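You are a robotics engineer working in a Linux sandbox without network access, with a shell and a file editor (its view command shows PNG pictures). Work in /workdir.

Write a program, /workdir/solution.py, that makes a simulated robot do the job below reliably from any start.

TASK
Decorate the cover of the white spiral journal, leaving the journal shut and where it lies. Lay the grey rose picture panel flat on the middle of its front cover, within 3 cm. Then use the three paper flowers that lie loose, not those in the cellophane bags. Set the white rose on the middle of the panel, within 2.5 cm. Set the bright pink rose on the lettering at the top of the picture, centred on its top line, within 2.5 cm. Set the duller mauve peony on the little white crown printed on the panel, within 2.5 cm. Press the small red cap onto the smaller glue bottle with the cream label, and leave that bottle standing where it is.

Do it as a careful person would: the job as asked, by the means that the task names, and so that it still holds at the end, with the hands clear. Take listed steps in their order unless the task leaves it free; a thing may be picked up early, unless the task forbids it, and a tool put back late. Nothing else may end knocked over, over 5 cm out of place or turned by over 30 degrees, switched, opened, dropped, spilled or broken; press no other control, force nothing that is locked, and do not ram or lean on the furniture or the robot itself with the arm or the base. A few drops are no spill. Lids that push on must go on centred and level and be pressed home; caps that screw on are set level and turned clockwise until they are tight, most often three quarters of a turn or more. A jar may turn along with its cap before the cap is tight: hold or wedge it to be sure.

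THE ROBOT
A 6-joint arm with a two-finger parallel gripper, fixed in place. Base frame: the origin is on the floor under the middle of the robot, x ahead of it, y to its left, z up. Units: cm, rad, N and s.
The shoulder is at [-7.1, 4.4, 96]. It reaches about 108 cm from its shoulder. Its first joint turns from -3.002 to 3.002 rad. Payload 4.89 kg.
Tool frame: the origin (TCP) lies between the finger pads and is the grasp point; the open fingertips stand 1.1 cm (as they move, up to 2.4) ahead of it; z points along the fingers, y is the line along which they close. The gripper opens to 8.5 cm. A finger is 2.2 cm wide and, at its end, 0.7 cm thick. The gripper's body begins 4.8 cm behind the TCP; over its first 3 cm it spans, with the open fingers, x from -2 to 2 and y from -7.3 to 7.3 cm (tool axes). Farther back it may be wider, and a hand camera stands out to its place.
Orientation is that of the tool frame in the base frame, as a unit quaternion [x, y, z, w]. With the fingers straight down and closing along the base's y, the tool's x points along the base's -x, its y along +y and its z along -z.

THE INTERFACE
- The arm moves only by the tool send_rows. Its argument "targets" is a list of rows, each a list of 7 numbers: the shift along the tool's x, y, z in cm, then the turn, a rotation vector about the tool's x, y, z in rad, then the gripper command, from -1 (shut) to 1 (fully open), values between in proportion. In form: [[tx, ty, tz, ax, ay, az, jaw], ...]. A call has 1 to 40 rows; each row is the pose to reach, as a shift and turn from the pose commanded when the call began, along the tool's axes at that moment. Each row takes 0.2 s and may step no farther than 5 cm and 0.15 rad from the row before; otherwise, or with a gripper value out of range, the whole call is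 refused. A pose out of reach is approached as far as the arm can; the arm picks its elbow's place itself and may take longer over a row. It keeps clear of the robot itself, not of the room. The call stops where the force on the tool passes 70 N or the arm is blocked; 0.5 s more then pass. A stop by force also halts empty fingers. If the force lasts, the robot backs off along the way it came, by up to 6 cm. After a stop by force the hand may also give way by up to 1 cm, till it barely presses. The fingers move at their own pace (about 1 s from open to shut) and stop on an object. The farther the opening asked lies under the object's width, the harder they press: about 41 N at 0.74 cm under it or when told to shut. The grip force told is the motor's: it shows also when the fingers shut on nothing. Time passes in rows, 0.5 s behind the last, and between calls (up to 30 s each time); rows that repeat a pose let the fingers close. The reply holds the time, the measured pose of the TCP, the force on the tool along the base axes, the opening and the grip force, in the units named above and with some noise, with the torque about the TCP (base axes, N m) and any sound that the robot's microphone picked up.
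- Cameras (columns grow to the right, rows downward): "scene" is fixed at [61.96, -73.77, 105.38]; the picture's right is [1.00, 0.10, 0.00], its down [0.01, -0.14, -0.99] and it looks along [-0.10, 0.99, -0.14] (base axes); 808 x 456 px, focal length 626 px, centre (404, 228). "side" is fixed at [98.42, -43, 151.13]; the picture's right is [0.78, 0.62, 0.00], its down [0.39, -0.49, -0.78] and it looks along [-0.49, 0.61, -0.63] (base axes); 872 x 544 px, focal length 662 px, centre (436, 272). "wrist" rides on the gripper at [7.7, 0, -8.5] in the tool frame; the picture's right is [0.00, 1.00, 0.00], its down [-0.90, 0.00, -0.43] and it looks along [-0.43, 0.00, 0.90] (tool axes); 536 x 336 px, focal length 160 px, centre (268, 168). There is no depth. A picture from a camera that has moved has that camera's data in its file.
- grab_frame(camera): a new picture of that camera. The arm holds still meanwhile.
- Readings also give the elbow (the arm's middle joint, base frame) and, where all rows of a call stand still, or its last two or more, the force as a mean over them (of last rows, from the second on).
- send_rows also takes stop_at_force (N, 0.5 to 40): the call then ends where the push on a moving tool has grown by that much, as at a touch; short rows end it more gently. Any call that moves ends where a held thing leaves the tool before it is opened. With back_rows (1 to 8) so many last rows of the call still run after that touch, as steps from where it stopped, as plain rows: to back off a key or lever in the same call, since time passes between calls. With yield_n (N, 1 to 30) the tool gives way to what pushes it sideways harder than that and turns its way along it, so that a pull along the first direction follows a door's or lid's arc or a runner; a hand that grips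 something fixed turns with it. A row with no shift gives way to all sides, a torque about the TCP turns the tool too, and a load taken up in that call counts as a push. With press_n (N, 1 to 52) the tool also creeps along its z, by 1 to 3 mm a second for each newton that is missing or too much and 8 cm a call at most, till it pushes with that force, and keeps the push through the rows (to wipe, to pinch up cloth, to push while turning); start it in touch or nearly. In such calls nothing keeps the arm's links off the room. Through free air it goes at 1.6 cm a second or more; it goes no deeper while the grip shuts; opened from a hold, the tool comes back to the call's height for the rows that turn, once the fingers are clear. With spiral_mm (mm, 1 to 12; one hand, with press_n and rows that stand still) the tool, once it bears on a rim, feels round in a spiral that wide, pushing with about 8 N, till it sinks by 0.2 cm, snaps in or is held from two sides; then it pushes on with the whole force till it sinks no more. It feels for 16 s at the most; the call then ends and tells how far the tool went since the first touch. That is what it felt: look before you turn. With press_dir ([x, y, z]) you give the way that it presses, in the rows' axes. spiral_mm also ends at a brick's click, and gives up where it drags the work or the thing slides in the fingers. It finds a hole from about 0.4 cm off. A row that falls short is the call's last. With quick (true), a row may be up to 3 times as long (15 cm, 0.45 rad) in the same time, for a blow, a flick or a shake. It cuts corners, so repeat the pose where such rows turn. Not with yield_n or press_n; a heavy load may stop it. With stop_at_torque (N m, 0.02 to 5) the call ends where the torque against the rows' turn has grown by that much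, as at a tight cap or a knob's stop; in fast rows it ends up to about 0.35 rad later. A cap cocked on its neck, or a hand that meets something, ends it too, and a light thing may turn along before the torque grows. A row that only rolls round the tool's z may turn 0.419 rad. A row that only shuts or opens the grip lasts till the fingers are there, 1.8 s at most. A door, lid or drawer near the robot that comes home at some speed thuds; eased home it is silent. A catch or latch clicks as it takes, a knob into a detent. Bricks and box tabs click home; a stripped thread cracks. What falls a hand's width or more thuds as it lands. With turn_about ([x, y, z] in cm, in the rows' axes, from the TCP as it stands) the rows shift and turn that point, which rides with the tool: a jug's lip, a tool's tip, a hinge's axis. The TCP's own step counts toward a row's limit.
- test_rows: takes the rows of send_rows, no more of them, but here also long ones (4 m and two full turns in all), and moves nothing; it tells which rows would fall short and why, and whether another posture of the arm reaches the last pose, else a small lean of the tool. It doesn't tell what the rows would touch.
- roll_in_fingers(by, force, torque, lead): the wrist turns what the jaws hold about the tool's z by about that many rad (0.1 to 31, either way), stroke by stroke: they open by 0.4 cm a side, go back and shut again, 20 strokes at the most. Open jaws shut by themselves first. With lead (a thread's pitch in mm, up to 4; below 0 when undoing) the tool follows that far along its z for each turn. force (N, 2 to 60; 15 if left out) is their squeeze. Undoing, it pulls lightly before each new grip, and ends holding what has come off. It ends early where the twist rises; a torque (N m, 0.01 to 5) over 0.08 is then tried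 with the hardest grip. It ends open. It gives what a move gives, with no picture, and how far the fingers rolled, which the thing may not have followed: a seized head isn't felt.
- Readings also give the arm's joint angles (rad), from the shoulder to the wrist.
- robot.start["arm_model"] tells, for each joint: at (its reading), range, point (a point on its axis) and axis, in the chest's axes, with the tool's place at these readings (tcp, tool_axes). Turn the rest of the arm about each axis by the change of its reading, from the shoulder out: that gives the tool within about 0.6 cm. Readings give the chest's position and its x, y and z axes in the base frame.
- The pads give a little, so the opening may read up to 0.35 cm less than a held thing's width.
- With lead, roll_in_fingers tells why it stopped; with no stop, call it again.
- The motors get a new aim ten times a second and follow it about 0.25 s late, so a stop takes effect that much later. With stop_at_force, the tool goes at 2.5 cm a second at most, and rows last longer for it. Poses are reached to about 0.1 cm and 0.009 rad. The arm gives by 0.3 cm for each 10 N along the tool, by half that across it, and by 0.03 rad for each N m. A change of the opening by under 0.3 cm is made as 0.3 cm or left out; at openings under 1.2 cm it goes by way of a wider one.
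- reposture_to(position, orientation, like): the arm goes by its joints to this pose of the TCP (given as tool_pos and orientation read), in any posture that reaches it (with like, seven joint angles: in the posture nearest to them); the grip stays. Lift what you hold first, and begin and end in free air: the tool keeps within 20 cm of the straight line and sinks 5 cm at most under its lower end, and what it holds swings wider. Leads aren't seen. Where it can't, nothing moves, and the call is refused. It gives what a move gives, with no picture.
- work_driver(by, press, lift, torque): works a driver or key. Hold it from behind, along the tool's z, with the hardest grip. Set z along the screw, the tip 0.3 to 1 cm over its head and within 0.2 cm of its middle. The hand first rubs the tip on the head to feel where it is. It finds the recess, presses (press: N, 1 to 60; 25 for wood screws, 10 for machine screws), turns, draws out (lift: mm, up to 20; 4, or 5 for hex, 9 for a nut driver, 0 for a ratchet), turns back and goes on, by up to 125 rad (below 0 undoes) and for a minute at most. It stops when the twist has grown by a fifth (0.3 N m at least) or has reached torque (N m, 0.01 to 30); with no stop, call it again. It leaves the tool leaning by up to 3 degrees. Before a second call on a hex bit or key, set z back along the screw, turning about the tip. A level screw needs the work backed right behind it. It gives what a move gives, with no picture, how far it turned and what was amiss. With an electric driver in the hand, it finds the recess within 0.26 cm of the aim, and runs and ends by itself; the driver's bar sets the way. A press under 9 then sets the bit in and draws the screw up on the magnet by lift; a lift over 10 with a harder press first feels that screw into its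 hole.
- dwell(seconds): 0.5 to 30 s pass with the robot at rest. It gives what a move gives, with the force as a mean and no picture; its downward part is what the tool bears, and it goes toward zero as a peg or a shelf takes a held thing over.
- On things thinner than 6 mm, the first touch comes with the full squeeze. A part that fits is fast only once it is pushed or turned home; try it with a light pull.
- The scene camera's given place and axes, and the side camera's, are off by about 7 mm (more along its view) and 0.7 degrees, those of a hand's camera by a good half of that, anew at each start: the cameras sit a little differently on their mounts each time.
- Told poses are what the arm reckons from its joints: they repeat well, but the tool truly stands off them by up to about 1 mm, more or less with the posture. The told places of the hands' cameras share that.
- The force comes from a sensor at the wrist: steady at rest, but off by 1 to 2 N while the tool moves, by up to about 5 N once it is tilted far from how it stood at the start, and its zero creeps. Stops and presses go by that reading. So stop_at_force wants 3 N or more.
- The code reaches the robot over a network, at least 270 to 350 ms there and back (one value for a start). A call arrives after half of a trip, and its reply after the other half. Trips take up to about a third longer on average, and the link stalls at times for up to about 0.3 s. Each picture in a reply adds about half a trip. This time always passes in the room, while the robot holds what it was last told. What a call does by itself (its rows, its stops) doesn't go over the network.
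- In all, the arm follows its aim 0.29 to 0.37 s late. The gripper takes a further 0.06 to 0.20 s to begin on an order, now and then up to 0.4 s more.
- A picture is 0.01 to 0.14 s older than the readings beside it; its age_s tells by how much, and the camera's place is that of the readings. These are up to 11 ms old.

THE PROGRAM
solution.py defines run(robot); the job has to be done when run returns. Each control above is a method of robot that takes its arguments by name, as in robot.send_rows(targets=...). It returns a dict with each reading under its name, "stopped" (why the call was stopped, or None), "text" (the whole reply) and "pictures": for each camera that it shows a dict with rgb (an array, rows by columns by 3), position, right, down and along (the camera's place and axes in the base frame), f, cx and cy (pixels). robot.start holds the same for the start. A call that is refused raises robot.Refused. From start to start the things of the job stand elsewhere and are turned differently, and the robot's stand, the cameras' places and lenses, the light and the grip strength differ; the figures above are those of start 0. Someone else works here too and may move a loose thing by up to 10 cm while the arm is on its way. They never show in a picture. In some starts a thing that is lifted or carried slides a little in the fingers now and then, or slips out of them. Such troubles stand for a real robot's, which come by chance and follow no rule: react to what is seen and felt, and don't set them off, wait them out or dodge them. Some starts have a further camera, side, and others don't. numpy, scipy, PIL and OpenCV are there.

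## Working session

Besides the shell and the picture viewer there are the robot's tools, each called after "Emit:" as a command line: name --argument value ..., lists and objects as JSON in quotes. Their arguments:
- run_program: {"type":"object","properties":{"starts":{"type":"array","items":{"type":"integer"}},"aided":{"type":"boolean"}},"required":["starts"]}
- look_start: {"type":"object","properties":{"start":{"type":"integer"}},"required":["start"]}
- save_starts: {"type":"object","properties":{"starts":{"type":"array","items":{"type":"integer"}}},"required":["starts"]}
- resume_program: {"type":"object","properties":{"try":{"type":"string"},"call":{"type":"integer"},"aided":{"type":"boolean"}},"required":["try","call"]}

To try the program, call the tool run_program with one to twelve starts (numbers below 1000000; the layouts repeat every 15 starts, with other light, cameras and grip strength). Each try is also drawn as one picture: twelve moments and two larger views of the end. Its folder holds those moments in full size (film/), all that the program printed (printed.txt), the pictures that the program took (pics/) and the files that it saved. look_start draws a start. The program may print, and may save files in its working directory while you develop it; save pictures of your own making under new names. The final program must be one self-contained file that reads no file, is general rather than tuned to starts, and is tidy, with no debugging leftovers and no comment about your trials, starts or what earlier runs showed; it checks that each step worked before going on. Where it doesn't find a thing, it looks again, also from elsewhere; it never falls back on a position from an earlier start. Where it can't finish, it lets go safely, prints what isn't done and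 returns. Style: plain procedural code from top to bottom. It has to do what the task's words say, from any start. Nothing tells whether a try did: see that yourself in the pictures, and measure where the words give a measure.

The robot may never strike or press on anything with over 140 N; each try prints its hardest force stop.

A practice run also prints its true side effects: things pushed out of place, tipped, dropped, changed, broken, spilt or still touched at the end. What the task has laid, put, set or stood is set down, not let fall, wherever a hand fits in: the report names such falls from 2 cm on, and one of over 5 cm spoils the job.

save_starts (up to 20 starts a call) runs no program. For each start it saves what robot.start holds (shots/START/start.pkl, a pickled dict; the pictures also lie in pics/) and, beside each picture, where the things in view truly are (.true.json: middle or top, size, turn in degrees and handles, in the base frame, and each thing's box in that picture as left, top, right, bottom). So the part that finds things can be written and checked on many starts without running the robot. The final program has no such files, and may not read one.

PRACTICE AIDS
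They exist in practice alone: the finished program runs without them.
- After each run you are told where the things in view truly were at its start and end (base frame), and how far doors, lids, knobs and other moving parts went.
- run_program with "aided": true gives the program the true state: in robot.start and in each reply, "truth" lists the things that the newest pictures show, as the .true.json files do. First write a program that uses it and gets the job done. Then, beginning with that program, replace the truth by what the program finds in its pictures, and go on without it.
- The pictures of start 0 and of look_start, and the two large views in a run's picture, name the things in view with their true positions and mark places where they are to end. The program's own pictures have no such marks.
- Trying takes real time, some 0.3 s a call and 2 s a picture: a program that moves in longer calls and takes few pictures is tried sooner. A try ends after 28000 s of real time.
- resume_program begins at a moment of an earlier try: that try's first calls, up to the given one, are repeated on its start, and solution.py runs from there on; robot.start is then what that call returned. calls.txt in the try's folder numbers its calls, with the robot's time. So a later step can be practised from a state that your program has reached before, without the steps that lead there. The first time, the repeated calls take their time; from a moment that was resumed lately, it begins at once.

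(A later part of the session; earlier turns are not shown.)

```bash
cd /workdir; ls dev dev/parts; wc -l dev/parts/*; cat dev/build.sh; cat dev/parts/1_head.py dev/parts/2_motion.py
```

```text
dev:
base.py
build.sh
cache.pkl
cache.py
cal1.py
capstat.sh
data.py
ds.py
e1.py
e2.py
e3.py
e4.py
ed.py
exp.sh
exp_base.py
exp_cap.py
exp_cap2.py
exp_slip.py
fl.pkl
geo.py
kin.py
m.png
map.py
mast.png
mont.py
mounts
parts
parts_bak_055
pics.py
show.sh
t1.py
t10.py
t11.py
t2.py
t3.py
t4.py
t5.py
t6.py
t7.py
t8.py
t9.py
tv.py
v1.py
v2.py
v3.py

dev/parts:
1_head.py
2_motion.py
3_camera.py
4_find.py
5_steps.py
9_dev.py
  118 dev/parts/1_head.py
  137 dev/parts/2_motion.py
  112 dev/parts/3_camera.py
  309 dev/parts/4_find.py
  569 dev/parts/5_steps.py
   11 dev/parts/9_dev.py
 1256 total
#!/bin/sh
cd /workdir && cat dev/parts/[1-9]_*.py > solution.py && python3 -c "import solution"
"""Decorate the white journal with the picture panel and three paper flowers, then cap the glue.

Everything is found with the wrist camera, which is first calibrated against the table top.
Lengths are in cm in the base frame; angles are in rad.
"""
import cv2
import numpy as np
from scipy import ndimage, optimize
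from scipy.spatial.transform import Rotation

UP = np.array([0.0, 0.0, 1.0])
FULL_OPEN = 8.5
GRIP_STEP = 0.32
FINGER_CORNER = np.array([1.1, 0.0, 2.4])
WRIST_ROLL = 2.5
ARM_AXIS = np.array([6.0, 0.0])

# Sizes of the things; heights count from the table top.
MAT_HEIGHT = 0.2
COVER_HEIGHT = 2.0
PANEL_THICKNESS = 0.1
PANEL_HALF_LENGTH = 7.0
OVERHANG = 4.5
BARE_STRIP = 24.0
LONG_SLIDE = 16.0
SHORT_SLIDE = 6.0
CAP_HEIGHT = 2.8
CAP_PINCH = 0.3
CAP_LYING_TILT = np.radians(96.5)
CAP_ROOM = 19.0
NOZZLE_HEIGHT = 11.3
CAPPED_HEIGHT = 12.1

# Radius of the head, tint (red and blue over green), place on the panel (up, left) and the miss allowed there.
FLOWERS = {
    'white rose': dict(radius=1.70, tint=1.02, place=(0.3, 0.0), slack=1.5),
    'pink rose': dict(radius=1.68, tint=1.23, place=(4.9, 0.0), slack=1.4),
    'mauve peony': dict(radius=1.50, tint=1.11, place=(-3.35, -2.4), slack=1.0),
}

# Hand places that take in the whole table: x, y, z, heading and tilt in degrees.
SURVEY = [(38, 0, 110, 0, 0), (52, 5, 108, -70, 0), (56, 15, 108, 10, 15), (42, 48, 108, 0, -5),
          (52, 42, 103, 110, 0), (72, 38, 100, -55, 0), (80, 40, 98, 25, 10), (84, 20, 100, 10, 26)]

# The two arm postures: fingers down, and wrist flipped for a level pinch.
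DOWN_JOINTS = [0.2, 0.1, 0.0, 1.7, 1.8, 1.57, 0.2]
LEVEL_JOINTS = [0.6, 0.3, 0.0, 1.6, -0.1, -0.85, -1.9]
DOWN_STATION = np.array([55.0, 22.0, 105.0])
LEVEL_STATION = np.array([40.0, 58.0, 108.0])
PINCH_HEADING = np.radians(35)
PINCH_LANE = (52.0, 60.0)

S = {}  # the robot, its last readings and what has been measured so far


class Trouble(Exception):
    """A step did not work out as planned."""


# ---------------------------------------------------------------- geometry

def unit(angle):
    return np.array([np.cos(angle), np.sin(angle)])


def turned(xy, angle):
    c, s = np.cos(angle), np.sin(angle)
    return np.asarray(xy, float) @ np.array([[c, s], [-s, c]])


def wrapped(angle):
    return (angle + np.pi) % (2 * np.pi) - np.pi


def distance(a, b):
    return np.linalg.norm(np.asarray(a)[:2] - np.asarray(b)[:2])


def at_height(xy, z):
    return np.array([xy[0], xy[1], z])


def about(axis, angle):
    return Rotation.from_euler(axis, angle).as_matrix()


def direction(start, end):
    return np.arctan2(end[1] - start[1], end[0] - start[0])


def outward(p):
    return direction(ARM_AXIS, p)


def hand(heading, tilt=0.0):
    """Fingers down with the camera behind them, tilted toward the heading."""
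    return about('z', heading) @ about('y', -tilt) @ np.diag([-1.0, 1.0, -1.0])


def hand_at(p, heading, tilt=0.0):
    """The same, leaning outward just as far as the arm needs to reach p."""
    beyond = distance(p, ARM_AXIS) - 91.2 + 0.009 * (p[2] - 77) ** 2
    lean = np.arcsin(np.clip(beyond / 22.5, 0, 0.6)) - tilt * np.cos(heading - outward(p))
    axis = np.append(unit(outward(p) - np.pi / 2), 0)
    return Rotation.from_rotvec(axis * max(lean, 0) * (beyond > 0)).as_matrix() @ hand(heading, tilt)


def level_hand(heading, tilt=np.pi / 2):
    """Fingers pointing along the heading, one above the other."""
    return hand(heading, tilt) @ about('z', np.pi / 2)


def finger_drop(R, width):
    """How far the lowest corner of a fingertip lies under the TCP."""
    ahead = np.sqrt(5.7 ** 2 - (width / 2 - 0.63) ** 2) - 3.27
    return -R[2, 2] * ahead + 1.1 * abs(R[2, 0]) + (width / 2 + 0.5) * abs(R[2, 1])


# ---------------------------------------------------------------- motion

def note(reply):
    S['reply'] = reply
    S['p'] = np.array(reply['tool_pos'], float)
    S['R'] = Rotation.from_quat(reply['orientation']).as_matrix()
    return reply


def send(rows, **options):
    jaw = 2 * S['width'] / FULL_OPEN - 1
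    targets = [[float(v) for v in (*row, jaw)] for row in rows]
    return note(S['robot'].send_rows(targets=targets, **options))


def remaining(p, R):
    """Shift and turn from the present pose to (p, R), along the tool's axes."""
    return S['R'].T @ (p - S['p']), Rotation.from_matrix(S['R'].T @ R).as_rotvec()


def stroke(p, R=None, step=4.5, turn=0.14, **options):
    """One call along the straight line toward the pose."""
    shift, spin = remaining(p, S['R'] if R is None else R)
    n = int(max(np.linalg.norm(shift) / step, np.linalg.norm(spin) / turn)) + 1
    return send([np.r_[shift, spin] * k / n for k in range(1, min(n, 40) + 1)], **options)


def move(p, R=None, step=4.5, turn=0.14, within=0.5):
    """Go to the pose in free air and make sure that the hand got there."""
    R = S['R'] if R is None else R
    for _ in range(4):
        stopped = stroke(p, R, step, turn)['stopped'] or ''
        if stopped: dev('STOP', S['p'], S['reply']['gripper_width'], S['reply']['grip_force'], stopped)  # DEV
        if stopped and 'left the tool' not in stopped:
            raise Trouble('the hand was stopped: ' + stopped)
        if stopped and S['held']:
            check_hold()
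        miss, twist = (np.linalg.norm(v) for v in remaining(p, R))
        if miss < within and twist < 0.03:
            return
    if miss > 0.6 or twist > 0.05:
        raise Trouble('the hand cannot reach %s' % np.round(p, 1))


def fly(p, heading, tilt=0.0, **options):
    """Move with the fingers down, turning the way round that the wrist can."""
    now = wrapped(direction(S['R'][:, 0], [0, 0]) - outward(S['p']))
    then = wrapped(heading - outward(p))
    if abs(then - now) > 2.3:
        half = (S['p'] + p) / 2
        move(half, hand_at(half, outward(half) + (now + then) / 2), **options)
    move(p, hand_at(p, heading, tilt), **options)


def rise(z, **options):
    """Go straight up to at least this height."""
    if S['p'][2] < z - 0.5:
        p = at_height(S['p'], z)
        move(p, S['R'] if S['level'] else hand_at(p, direction(S['R'][:, 0], [0, 0])), **options)


def travel(p, heading, tilt=0.0):
    """Reach a place above the table; long ways pass over the bottles."""
    safe, far = S['table'] + 19, distance(p, S['p']) > 4
    rise(safe if far else min(safe, p[2]))
    if far and p[2] < safe - 0.5:
        fly(at_height(p, safe), heading, tilt)
    fly(p, heading, tilt)


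def grip(width):
    S['width'] = width
    return send([np.zeros(6)])


def settled():
    return send([np.zeros(6)] * 2)


def squeeze():
    """The grip force, as a mean over a few readings."""
    return np.mean([settled()['grip_force'] for _ in range(3)])


def holding():
    """Whether something is between the fingers; a soft hold that has gone slack is tightened once."""
    if S['width'] == 0:
        return settled()['gripper_width'] > PANEL_THICKNESS / 2
    if squeeze() > 0.5:
        return True
    grip(S['width'] - GRIP_STEP)
    return squeeze() > 0.5


def take(name, opening, retreat, height=9):
    """Remember where a thing was gripped, at what height to bring it back there and how to get clear of it."""
    S['held'] = dict(name=name, p=S['p'], R=S['R'], opening=opening, retreat=retreat, height=height)
    S['taken'].add(name)
    check_hold()


def check_hold():
    name = S['held']['name']
    S['last_seen'][name] = (S['p'] + 2.4 * S['R'][:, 2])[:2]
    if not holding():
        dev('   LOST', name, S['p'], S['reply']['gripper_width'], S['reply']['grip_force'], truth(name))  # DEV
        raise Trouble('the %s is not in the fingers' % name)
    dev('   hold', name, S['p'], S['reply']['gripper_width'], S['reply']['grip_force'], truth(name))  # DEV


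def release(opening):
    S['held'] = None
    grip(opening)


def touch_down(depth, force=3):
    """Sink until the hand feels something; tell whether it did."""
    return 'force' in (stroke(S['p'] - depth * UP, step=0.5, stop_at_force=force)['stopped'] or '')


def change_posture(level):
    """Flip the wrist between the fingers-down posture and the one for a level pinch."""
    if S['level'] == level:
        return
    stations = {False: (DOWN_STATION, hand(0), DOWN_JOINTS),
                True: (LEVEL_STATION, level_hand(np.radians(80), np.radians(70)), LEVEL_JOINTS)}
    rise(S['table'] + 19)
    if level:
        fly(DOWN_STATION, 0)
    else:
        move(*stations[True][:2])
    p, R, joints = stations[level]
    note(S['robot'].reposture_to(position=p.tolist(), orientation=Rotation.from_matrix(R).as_quat().tolist(),
                                 like=joints))
    S['level'] = level
```

```bash
cd /workdir; cat dev/parts/5_steps.py
```

```text
# ---------------------------------------------------------------- searching

def survey(shift=(0, 0, 0)):
    """Pictures of the whole table; on the way there the arm stays stretched, clear of the post on its stand."""
    views = []
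    rise(100)
    fly(at_height(ARM_AXIS + 55 * unit(outward(S['p'])), DOWN_STATION[2]), 0)
    fly(DOWN_STATION, 0)
    for *p, heading, tilt in SURVEY:
        fly(np.add(p, shift, dtype=float), np.radians(heading), np.radians(tilt))
        views.append(look())
    return views


def views_round(xy):
    """Two pictures, turned against each other, of the table round a place."""
    views = []
    for turn in (-0.8, 0.8):
        p = at_height(xy, S['table'] + 25)
        p[:2] -= max(distance(p, ARM_AXIS) - 88, 0) * unit(outward(p))
        travel(p, outward(p) + turn)
        views.append(look())
    return views


def search(what, find, near=None):
    """Look for a thing: in the survey or round its last place, then anew over the whole table."""
    found = find(S['survey'] if near is None else views_round(near))
    for shift in ((0, 0, 0), (4, -6, -3)):
        if found is None:
            found = find(survey(shift))
    if found is None:
        raise Trouble('%s is nowhere to be seen' % what)
    return found


def confirm(name, xy, seen):
    """Break off if a close view misses a thing, unless a new search has since found it on the same spot."""
    if not seen and all(distance(xy, spot) > 1 for spot in S['missed']):
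        S['missed'].append(xy)
        raise Trouble('the %s is no longer where it was seen' % name)


def study_table():
    """Calibrate the camera and find the things that stay where they are."""
    grip(FULL_OPEN)
    S['survey'] = survey()
    S['table'] = rough_table_height(S['survey'])
    S['pairs'] = pair_features(S['survey'])
    calibrate()
    S['cover'] = search('the white journal', find_cover)
    S['cover'] = find_cover([view_cover()]) or S['cover']
    S['edge'] = search("the table's edge", lambda views: find_table_edge(views, (50, 50)))
    S['bottle'] = find_bottle(S['survey'])


def view_cover():
    """A picture from straight above the journal, always from the same place."""
    cover = S['cover']
    heading = cover['yaw'] - np.copysign(1.7, wrapped(outward(cover['xy']) - cover['yaw']))
    p = at_height(cover['xy'] + 5.5 * unit(heading), cover['z'] + 16)
    grip(FULL_OPEN)
    travel(p, heading)
    move(p, hand_at(p, heading), within=0.1)
    return look()


# ---------------------------------------------------------------- the panel

def slide_panel(panel, goal, goal_yaw, ahead=0.0, longest=LONG_SLIDE):
    """Press two fingertips down so far ahead of the panel's middle and draw it toward a pose.

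    It turns only while it slides. Tells where it should be now.
    """
    length = min(distance(panel['xy'], goal), longest)
    goal = panel['xy'] + length * unit(direction(panel['xy'], goal))
    turn = np.clip(wrapped(goal_yaw - panel['yaw']) / 0.7, -0.07 * length, 0.07 * length)
    spot = panel['xy'] + [ahead, 0]
    heading = (outward(spot) if distance(spot, ARM_AXIS) > 85 else 0) - turn / 2
    R = hand_at(at_height(np.maximum(spot, goal), panel['z']), heading)
    touch = at_height(spot - 2.3 * R[:2, 2], panel['z'] + finger_drop(R, 4))
    grip(4)
    travel(touch + 7 * UP, heading)
    move(touch + 2.4 * UP, R)
    if not touch_down(3.7):
        raise Trouble('the fingers did not meet the panel')
    dev(' touch', S['p'], 'expected', touch.round(2), truth('panel'))  # DEV
    top = S['p'][2] - finger_drop(R, 4)
    if panel['xy'][0] <= S['edge'] + BARE_STRIP:  # if it has been moved, it could be drawn off the table
        now = find_panel([look()], top, panel['xy'], 2, 0.35, panel['yaw'] + np.array([-0.15, 0, 0.15]), 0.4)
        if now is None or distance(now['xy'], panel['xy']) > 1.5:
            move(S['p'] + 3 * UP)
            return panel['xy']
    if not S['height_felt']:
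        S['height_felt'] = True
        calibrate(top - PANEL_THICKNESS)
        S['cover']['z'] = S['table'] + COVER_HEIGHT
    stroke(S['p'], press_n=4)
    end = goal + turned(S['p'][:2] - panel['xy'], turn)
    stroke(at_height(end, S['p'][2]), about('z', turn) @ S['R'], max(length / 28, 0.2), 0.06,
           press_n=4, press_dir=(-S['R'][2]).tolist())
    dev(' slid', goal.round(1), round(turn, 2), S['p'], S['reply']['contact_force'], S['reply']['stopped'], truth('panel'), truth('card'))  # DEV
    move(S['p'] + 3 * UP)
    return goal


def panel_from_above(near):
    """Look at the panel on the table from close by; search if it isn't there."""
    z = S['table'] + PANEL_THICKNESS
    travel(at_height(near + [6, 0], z + 19), 0)
    return find_panel([look()], z, near, 12) or search('the panel', lambda views: find_panel(views, z), near)


def clear_lane():
    """The y of a lane from the table's front to the journal that passes left of the bottle."""
    return max(S['cover']['xy'][1] + 4, -np.inf if S['bottle'] is None else S['bottle'][1] + 13)


def bring_panel_to_edge(near):
    """Slide the panel until its lower end juts out over the table's edge."""
    for _ in range(24):
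        panel = panel_from_above(near)
        (x, y), askew = panel['xy'], abs(panel['yaw'])
        S['last_seen']['panel'] = panel['xy']
        goal = np.array([S['edge'] + PANEL_HALF_LENGTH - OVERHANG, np.clip(y, *PINCH_LANE)])
        way = distance(panel['xy'], goal)
        if abs(goal[0] - x) < 0.6 and abs(goal[1] - y) < 1.5 and askew < 0.2:
            return panel
        if x > S['edge'] + BARE_STRIP:  # off the bare table, short strokes keep the fingers on the panel
            near = slide_panel(panel, [S['edge'] + 18, max(y, clear_lane())], 0, 1, SHORT_SLIDE)
        elif askew > 0.17 + 0.02 * way:  # a detour gives it room to turn
            near = slide_panel(panel, [S['edge'] + 11, PINCH_LANE[0] + (2 if y < PINCH_LANE[0] - 5 else -12)], 0)
        else:
            near = slide_panel(panel, goal, 0, 3 if way < LONG_SLIDE + 2 else 0)
    raise Trouble("the panel would not come to the table's edge")


def carry_panel(panel):
    """Pinch the jutting end, carry the panel to the cover and let it slide off the lower finger."""
    cover, R, slope = S['cover'], level_hand(PINCH_HEADING), np.radians(25)
    middle, axis = at_height(panel['xy'], S['table'] + 0.15), at_height(unit(panel['yaw']), 0)
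    pinch = middle + axis * (S['edge'] - 1.3 - middle[0]) / axis[0] - 2.4 * R[:, 2]
    retreat = -7 * R[:, 2]
    grip(3)
    change_posture(level=True)
    move(pinch + retreat + 20 * UP, R)
    move(pinch + retreat, R)
    move(pinch, R, step=2, within=0.15)
    grip(0)
    take('panel', 3, retreat)
    move(pinch + UP, R, step=1)
    goal, lane, high = cover_goal() + 0.7 * unit(cover['yaw']), clear_lane(), cover['z'] + 5.5
    route = [(middle + [3, 0, 0], S['table'] + 6, panel['yaw'], 2),
             ((S['edge'] + 22, lane), S['table'] + 6.5, -0.5, 3),
             ((goal[0] - 15, lane), high, -0.5, 3),
             (goal - [6, 0], high, cover['yaw'], 3),
             (goal, high, cover['yaw'], 3),
             (goal, cover['z'] + 0.2 + PANEL_HALF_LENGTH * np.sin(slope), cover['yaw'], 1)]
    for xy, z, yaw, step in route:
        tilt = about('z', yaw) @ about('y', slope) @ about('z', -panel['yaw'])
        move(at_height(xy, z) - tilt @ (middle - pinch), tilt @ R, step, 0.08, 0.3)
        check_hold()
    for opening in range(1, 8):
        release(opening)
    touch_down(3)
    move(S['p'] + 0.3 * UP)
    move(S['p'] - 6 * at_height(unit(cover['yaw']), 0), step=0.5)
    change_posture(level=False)


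def cover_goal():
    """The middle of the cover's face, which lies a little away from the spiral."""
    return S['cover']['xy'] + turned([0, -0.5], S['cover']['yaw'])


def panel_on_cover():
    """The panel if it lies on the cover, or leans on it with its top well over the front edge; else None."""
    view, cover = view_cover(), S['cover']
    S['cover_view'] = view
    panel = (find_panel([view], cover['z'] + PANEL_THICKNESS, cover['xy'], 9, 0.6)
             or find_panel([view], cover['z'] - 0.7, cover['xy'] - [12, 0], 5, 0.6, least=0.55))
    return panel if panel and on_cover(panel['xy'], (4.3, 0)) else None


def centre_panel(panel):
    """Slide the panel on the cover until it lies straight on the middle."""
    goal, yaw = cover_goal(), S['cover']['yaw']
    for k in range(10):
        if panel is None:
            raise Trouble('the panel is not on the cover')
        if not on_cover(panel['xy'], -1.5):
            slide_panel(panel, goal, yaw, 5, SHORT_SLIDE)
        elif k < 6 and abs(wrapped(panel['yaw'] - yaw)) > 0.2:
            slide_panel(panel, goal + [np.copysign(3.5, goal[0] - panel['xy'][0]), 0], yaw, 0, SHORT_SLIDE)
        elif distance(panel['xy'], goal) > 1.5:
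            slide_panel(panel, goal, yaw, 0, SHORT_SLIDE)
        else:
            return panel
        panel = panel_on_cover()
    raise Trouble('the panel lies off the middle of the cover')


def lay_panel():
    """Lay the panel on the middle of the cover."""
    panel = panel_on_cover() if 'panel' in S['taken'] else None
    if panel is None:
        z = S['table'] + PANEL_THICKNESS
        near = search('the panel', lambda views: find_panel(views, z), S['last_seen'].get('panel'))['xy']
        carry_panel(bring_panel_to_edge(near))
        panel = panel_on_cover()
    S['panel'] = centre_panel(panel)


# ---------------------------------------------------------------- the flowers

def clutter_in_view(view, grid):
    """How much each point of the grid stands out from the bare ground round the flower in its middle."""
    pale, middle = blurred(paleness(sample(view, grid)[0]), 1), len(grid) // 2
    solid = cv2.morphologyEx(pale, cv2.MORPH_OPEN, np.ones((7, 7)))
    bare = np.percentile(solid, 25) + 20
    head = np.median(pale[middle - 7:middle + 8, middle - 7:middle + 8])
    return np.clip((solid - bare) / max(0.6 * head - bare, 10), 0, 1)


def free_heading(xy, radius, clutter_at):
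    """The heading at which the open fingers come down clear of the flower's neighbours."""
    clutter = blurred(clutter_at(plane(xy, 5, S['table'] + 0.7, 0.1)), 2)
    tips = plane([0, radius + 1.2], (1.4, 0.8), 0, 0.2)[..., :2].reshape(-1, 2)

    def cost(turn):
        cells = np.round(turned(np.vstack([tips, -tips]), outward(xy) + turn) / 0.1).astype(int) + 50
        return clutter[cells[:, 0], cells[:, 1]].mean() + 0.03 * abs(turn)

    return outward(xy) + min(np.radians(np.arange(-90, 91, 3)), key=cost)


def close_gently(width):
    """Close the fingers step by step until the petals just push back, and ease off if they push hard."""
    for _ in range(10):
        grip(width)
        force = squeeze()
        dev('   close %.2f %.1f' % (width, force), S['reply']['gripper_width'])  # DEV
        if 0.8 < force < 2.5 or width < 1.9:
            return
        if force > 0.8:
            grip(width + 0.7)
        width += 0.15 if force > 0.8 else -GRIP_STEP


def grip_flower(name, xy, floor, heading):
    """Lower the fingers round a flower and close them until the petals just push back."""
    radius = FLOWERS[name]['radius']
    R = hand_at(at_height(xy, floor + 7), heading)
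    p = at_height(xy - 1.8 * R[:2, 2], floor + 0.35 + finger_drop(R, 1.6 * radius))
    move(p + 8 * UP, R)
    for height in (2.2, 0):
        move(p + height * UP, R, step=2, within=0.15)
        if not on_cover(xy):
            confirm(name, xy, head_near(look(), name, xy))
    dev(' grasp', name, S['p'], round(np.degrees(heading)), S['reply']['contact_force'], truth(name))  # DEV
    close_gently(2 * radius - 0.15)
    take(name, 2 * radius + 0.8, 3 * UP)
    S['held'].update(foot=S['R'].T @ (at_height(xy, floor) - S['p']), upright=S['R'][2], heading=heading)


def pick_from_table(name):
    radius, floor = FLOWERS[name]['radius'], S['table'] + MAT_HEIGHT
    xy = S['last_seen'][name] = search('the ' + name, lambda views: find_flower(views, name), S['last_seen'].get(name))
    grip(2 * radius + 1.5)
    travel(at_height(xy + 4 * unit(outward(xy)), floor + 15), outward(xy))
    view = look()
    confirm(name, xy, head_near(view, name, xy))
    grip_flower(name, xy, floor, free_heading(xy, radius, lambda grid: clutter_in_view(view, grid)))


def pick_from_cover(name, xy):
    """Take up a flower that came to lie on the wrong spot."""
    radius, floor = FLOWERS[name]['radius'], S['panel']['z']

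    def neighbours(grid):
        near = [np.linalg.norm(grid[..., :2] - other, axis=2) < 1.9 for other in S['placed']]
        return np.any([np.zeros(grid.shape[:2]), *near], 0)

    heading = free_heading(xy, radius, neighbours)
    grip(2 * radius + 1.9)
    travel(at_height(xy, floor + 11), heading)
    grip_flower(name, xy, floor, heading)


def set_flower(name, goal):
    """Carry the flower low over the table and open the fingers just above the panel."""
    held, top = S['held'], S['panel']['z']
    play = 0.5 if distance(goal, ARM_AXIS) < 90 else 0
    heading = outward(goal) + np.clip(wrapped(held['heading'] - outward(goal)), -play, play)
    R = hand_at(at_height(goal, top + 5), heading)
    lean = np.linalg.norm((R @ held['upright'])[:2])
    p = at_height(goal, top + 0.35 + FLOWERS[name]['radius'] * lean) - R @ held['foot']
    p[2] = max(p[2], top + 0.3 + finger_drop(R, S['width']))
    for target, turn, step in ((at_height(S['p'], top + 5.2), S['R'], 2), (p + 2.4 * UP, R, 3), (p, R, 1)):
        move(target, turn, step, within=0.2)
        look()  # DEV
        check_hold()
    release(held['opening'])
    move(S['p'] + 3 * UP, step=1.5)


def place_flower(name):
    """Set one flower on its place on the panel."""
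    goal = S['panel']['xy'] + turned(FLOWERS[name]['place'], S['panel']['yaw'])
    spot = None
    for _ in range(3):
        if name in S['taken']:
            view = view_cover()
            spot = find_change(S['cover_view'], view, goal)
            dev(' goal', goal.round(2), truth(name))  # DEV
            if spot is not None and distance(spot, goal) < FLOWERS[name]['slack']:
                S['cover_view'] = view
                S['placed'].append(spot)
                return
        if spot is None:
            pick_from_table(name)
        else:
            pick_from_cover(name, spot)
        set_flower(name, goal)
    raise Trouble('the %s has not been seen on its place' % name)


# ---------------------------------------------------------------- the cap

def two_views(xy, height, heading):
    """Two pictures from above a place, the second one at this heading."""
    views = []
    for turn in (np.copysign(1.4, wrapped(outward(xy) - heading)), 0):
        travel(at_height(xy, S['table'] + height), heading + turn)
        views.append(look())
    return views


def heading_for_cap(xy, bottle):
    """A heading that keeps the camera on the side away from the bottle."""
    heading = direction(xy, bottle) if distance(xy, bottle) < 16 else outward(xy)
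    return outward(xy) + np.clip(wrapped(heading - outward(xy)), -WRIST_ROLL, WRIST_ROLL)


def cap_from_above(bottle):
    """Find the cap on the table and look at it from close by."""
    z = S['table'] + 0.9
    xy = S['last_seen']['cap'] = search('the red cap', lambda views: find_cap(views, z), S['last_seen'].get('cap'))['xy']
    grip(4)
    cap = find_cap(two_views(xy, 15.5, heading_for_cap(xy, bottle)), z)
    dev(' cap at', cap, truth('cap'))  # DEV
    if cap is None or distance(cap['xy'], xy) > 2:
        raise Trouble('the cap is no longer where it was seen')
    return cap


def confirm_cap(cap):
    spots = red_spots(between_fingers(look()), S['table'] + (0.5 if cap['lying'] else 0.9))
    dev('   spots', cap['xy'].round(2), [(s['p'].round(2).tolist(), round(float(s['length']), 2)) for s in spots])  # DEV
    confirm('cap', cap['xy'], any(distance(s['p'], cap['xy']) < 0.8 for s in spots))


def pinch_cap(cap, heading, tilt):
    """Take the cap near its wide end with the lowest corners of the tilted fingertips, and lift it just clear."""
    R = hand(heading, tilt)
    spot = cap['xy'] + cap['lying'] * CAP_PINCH * np.cos(heading - cap['heading']) * unit(heading)
    p = at_height(spot, S['table']) - R @ FINGER_CORNER
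    travel(at_height(p, S['table'] + 15.5), heading, tilt)
    move(p + 3 * UP, R, step=2, within=0.1)
    confirm_cap(cap)
    touch_down(3.3)
    move(S['p'] + 0.17 * UP)
    grip(1.8)
    grip(0.7)
    take('cap', 4, -4 * R[:, 2], 0)
    move(S['p'] + 0.7 * UP)


def put_cap_down():
    check_hold()
    touch_down(2.2)
    dev(' set', S['p'], S['reply']['contact_force'], finger_drop(S['R'], 1.3), truth('cap'))  # DEV
    move(S['p'] + 0.15 * UP)
    for opening in (1.6, 4):
        release(opening)
    move(S['p'] - 5 * S['R'][:, 2], step=1.5)
    dev(' left', truth('cap'))  # DEV


def shift_cap(cap, bottle):
    """Bring the cap low over the table to a bare place beside the bottle, crosswise to the arm."""
    def awkward(h):
        return abs(wrapped(h - outward(xy))) > WRIST_ROLL or distance(xy - 12 * unit(h), ARM_AXIS) < 26

    xy, tilt = cap['xy'], np.radians(28)
    heading = min(cap['heading'] + np.arange(4) * np.pi / 2,
                  key=lambda h: (awkward(h), abs(wrapped(h - direction(xy, bottle)))))
    pinch_cap(cap, heading, tilt)
    y = bottle[1] + np.copysign(CAP_ROOM + 3, xy[1] - bottle[1])
    x = max(S['edge'] + 16, ARM_AXIS[0] + np.sqrt(max(40 ** 2 - y ** 2, 0)))
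    aside, place = (np.array([ahead, y, S['p'][2]]) for ahead in (max(S['p'][0], x - 4), x))
    roll = wrapped(heading - outward(xy))
    crosswise = min(wrapped(heading - cap['heading'] + np.array([-0.5, 0.5]) * np.pi),
                    key=lambda r: (abs(r) > WRIST_ROLL, abs(r - roll)))
    fly(aside, outward(aside) + roll, tilt, step=1.5)
    fly(place, outward(place) + crosswise, tilt, step=1.5)
    put_cap_down()


def stand_cap_up(cap):
    """Grip the lying cap with the hand leaning over its tip, and swing the hand over."""
    tilt = np.radians(45)
    pinch_cap(cap, cap['heading'], tilt)
    move(S['p'], hand(cap['heading'], tilt - CAP_LYING_TILT))
    put_cap_down()


def pick_cap(bottle):
    """Take the cap by its top; if it has fallen over or into a tight spot, put that right first."""
    for _ in range(6):
        cap = cap_from_above(bottle)
        xy, gap, radius = cap['xy'], distance(cap['xy'], bottle), distance(cap['xy'], ARM_AXIS)
        crosswise = abs(np.cos(cap['heading'] - outward(xy))) < 0.4
        if not cap['lying'] and gap > 5 and radius > 30:
            break
        if cap['lying'] and crosswise and gap > CAP_ROOM and radius > 36 and 10 < xy[0] - S['edge'] < 28:
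            stand_cap_up(cap)
        else:
            shift_cap(cap, bottle)
    else:
        raise Trouble('the cap would not stand up')
    for height in (3.5, 0):
        move(at_height(xy, S['table'] + CAP_HEIGHT + height), hand(heading_for_cap(xy, bottle)), step=2, within=0.08)
        confirm_cap(cap)
    grip(1.7)
    grip(0)
    take('cap', 4, 4 * UP, NOZZLE_HEIGHT + 7.5)


def measure_bottle(xy):
    """The bottle's axis, from three pictures taken round it."""
    for _ in range(3):
        views = []
        for turn in (-1.3, 1.3, 0):
            travel(at_height(xy, S['table'] + NOZZLE_HEIGHT + 7.5), outward(xy) + turn)
            views.append(between_fingers(look()))
        near = find_bottle(views, xy, 14, 0.2)
        if near is None:
            break
        if distance(near, xy) < 1.5:
            near, miss = crossing([v['eye'][:2] for v in views], [unit(bottle_bearing(v, near)) for v in views])
            dev(' bottle axis', near.round(2), round(miss, 3), truth('bottle'))  # DEV
            if miss < 0.15:
                S['last_seen']['bottle'] = near
                return near
        xy = S['last_seen']['bottle'] = near
    raise Trouble('the bottle is no longer where it was seen')


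def lower_cap(axis):
    """Lower the cap over the nozzle; tell whether it went on."""
    move(at_height(axis, S['table'] + NOZZLE_HEIGHT + CAP_HEIGHT + 1.5), hand(outward(axis)), step=1.5, within=0.06)
    check_hold()
    if find_bottle([between_fingers(look())], axis, 0.8, 0.1, 0.06) is None:
        return False
    touched = touch_down(S['p'][2] - S['table'] - CAPPED_HEIGHT + 1, 4)
    dev(' cap touch', S['p'], S['reply']['contact_force'], 'snap' in S['reply']['text'], truth('cap'))  # DEV
    return touched and S['p'][2] < S['table'] + CAPPED_HEIGHT + 1.3


def press_until_snap(forces):
    for force in forces:
        reply = stroke(S['p'], press_n=force)
        dev(' cap press', S['p'], reply['contact_force'], reply['gripper_width'], 'snap' in reply['text'])  # DEV
        if 'snap' in reply['text']:
            return True
    return False


def push_cap_on(bottle):
    """Put the held cap on the nozzle and press it home, if need be with the shut fingertips."""
    for k in range(3):
        rise(S['table'] + NOZZLE_HEIGHT + (7.5 if k else CAP_HEIGHT + 1.5), step=2)
        check_hold()
        if k:
            bottle = measure_bottle(bottle)
        if lower_cap(bottle):
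            break
    else:
        raise Trouble('the cap would not go over the nozzle')
    snapped = 'snap' in S['reply']['text']
    snapped |= press_until_snap([10] if snapped else [10, 18])
    release(3)
    move(S['p'] + 4 * UP, step=2)
    if not snapped:
        grip(0)
        touch_down(3, 4)
        press_until_snap([20, 32, 45])
        move(S['p'] + 2 * UP)
    return bottle


def cap_sits_on(bottle):
    z = S['table'] + CAPPED_HEIGHT - 1.8
    grip(FULL_OPEN)
    cap = find_cap(two_views(bottle, CAPPED_HEIGHT + 11, outward(bottle)), z)
    dev(' capped', cap, truth('cap'), truth('bottle'))  # DEV
    return cap is not None and distance(cap['xy'], bottle) < 1 and abs(cap['z'] - z) < 1.2


def cap_bottle():
    """Press the red cap onto the small bottle."""
    bottle = S['last_seen']['bottle'] = search('the small glue bottle', find_bottle, S['last_seen'].get('bottle'))
    if 'cap' in S['taken'] and cap_sits_on(bottle):
        return
    grip(4)
    bottle = measure_bottle(bottle)
    pick_cap(bottle)
    if not cap_sits_on(push_cap_on(bottle)):
        raise Trouble('the cap is not on the bottle')


# ---------------------------------------------------------------- the job

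def let_go():
    """Put back what is still in the fingers and bring the hand into free air."""
    held, S['held'] = S['held'], None
    if held and holding():
        rise(S['table'] + held['height'])
        move(at_height(held['p'], S['p'][2]), held['R'], step=3)
        move(held['p'] + 0.1 * UP, held['R'], step=1)
        S['last_seen'][held['name']] = held['p'][:2]
    if held and distance(S['p'], held['p']) < 3:
        grip(held['opening'])
        move(S['p'] + held['retreat'], step=2)
    change_posture(level=False)


def attempt(step, *arguments):
    """Try a step a few times; tell whether it worked."""
    for _ in range(7):
        try:
            let_go()
            step(*arguments)
            return True
        except (Trouble, S['robot'].Refused) as trouble:
            print('Trouble: %s' % trouble)
            dev('TROUBLE', trouble)  # DEV
    return False


def withdraw():
    rise(S['table'] + 25)


def run(robot):
    S.clear()
    S.update(robot=robot, width=FULL_OPEN, level=False, held=None, mount=np.zeros(6), height_felt=False,
             last_seen={}, missed=[], taken=set(), placed=[])
    note(robot.start)
    done = {}
    if attempt(study_table):
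        done['panel'] = attempt(lay_panel)
        for name in FLOWERS:
            done[name] = done['panel'] and attempt(place_flower, name)
        done['cap'] = attempt(cap_bottle)
        attempt(withdraw)
    missing = [name for name in ('panel', *FLOWERS, 'cap') if not done.get(name)]
    print('Not done: ' + ', '.join(missing) if missing else 'All done.')
```

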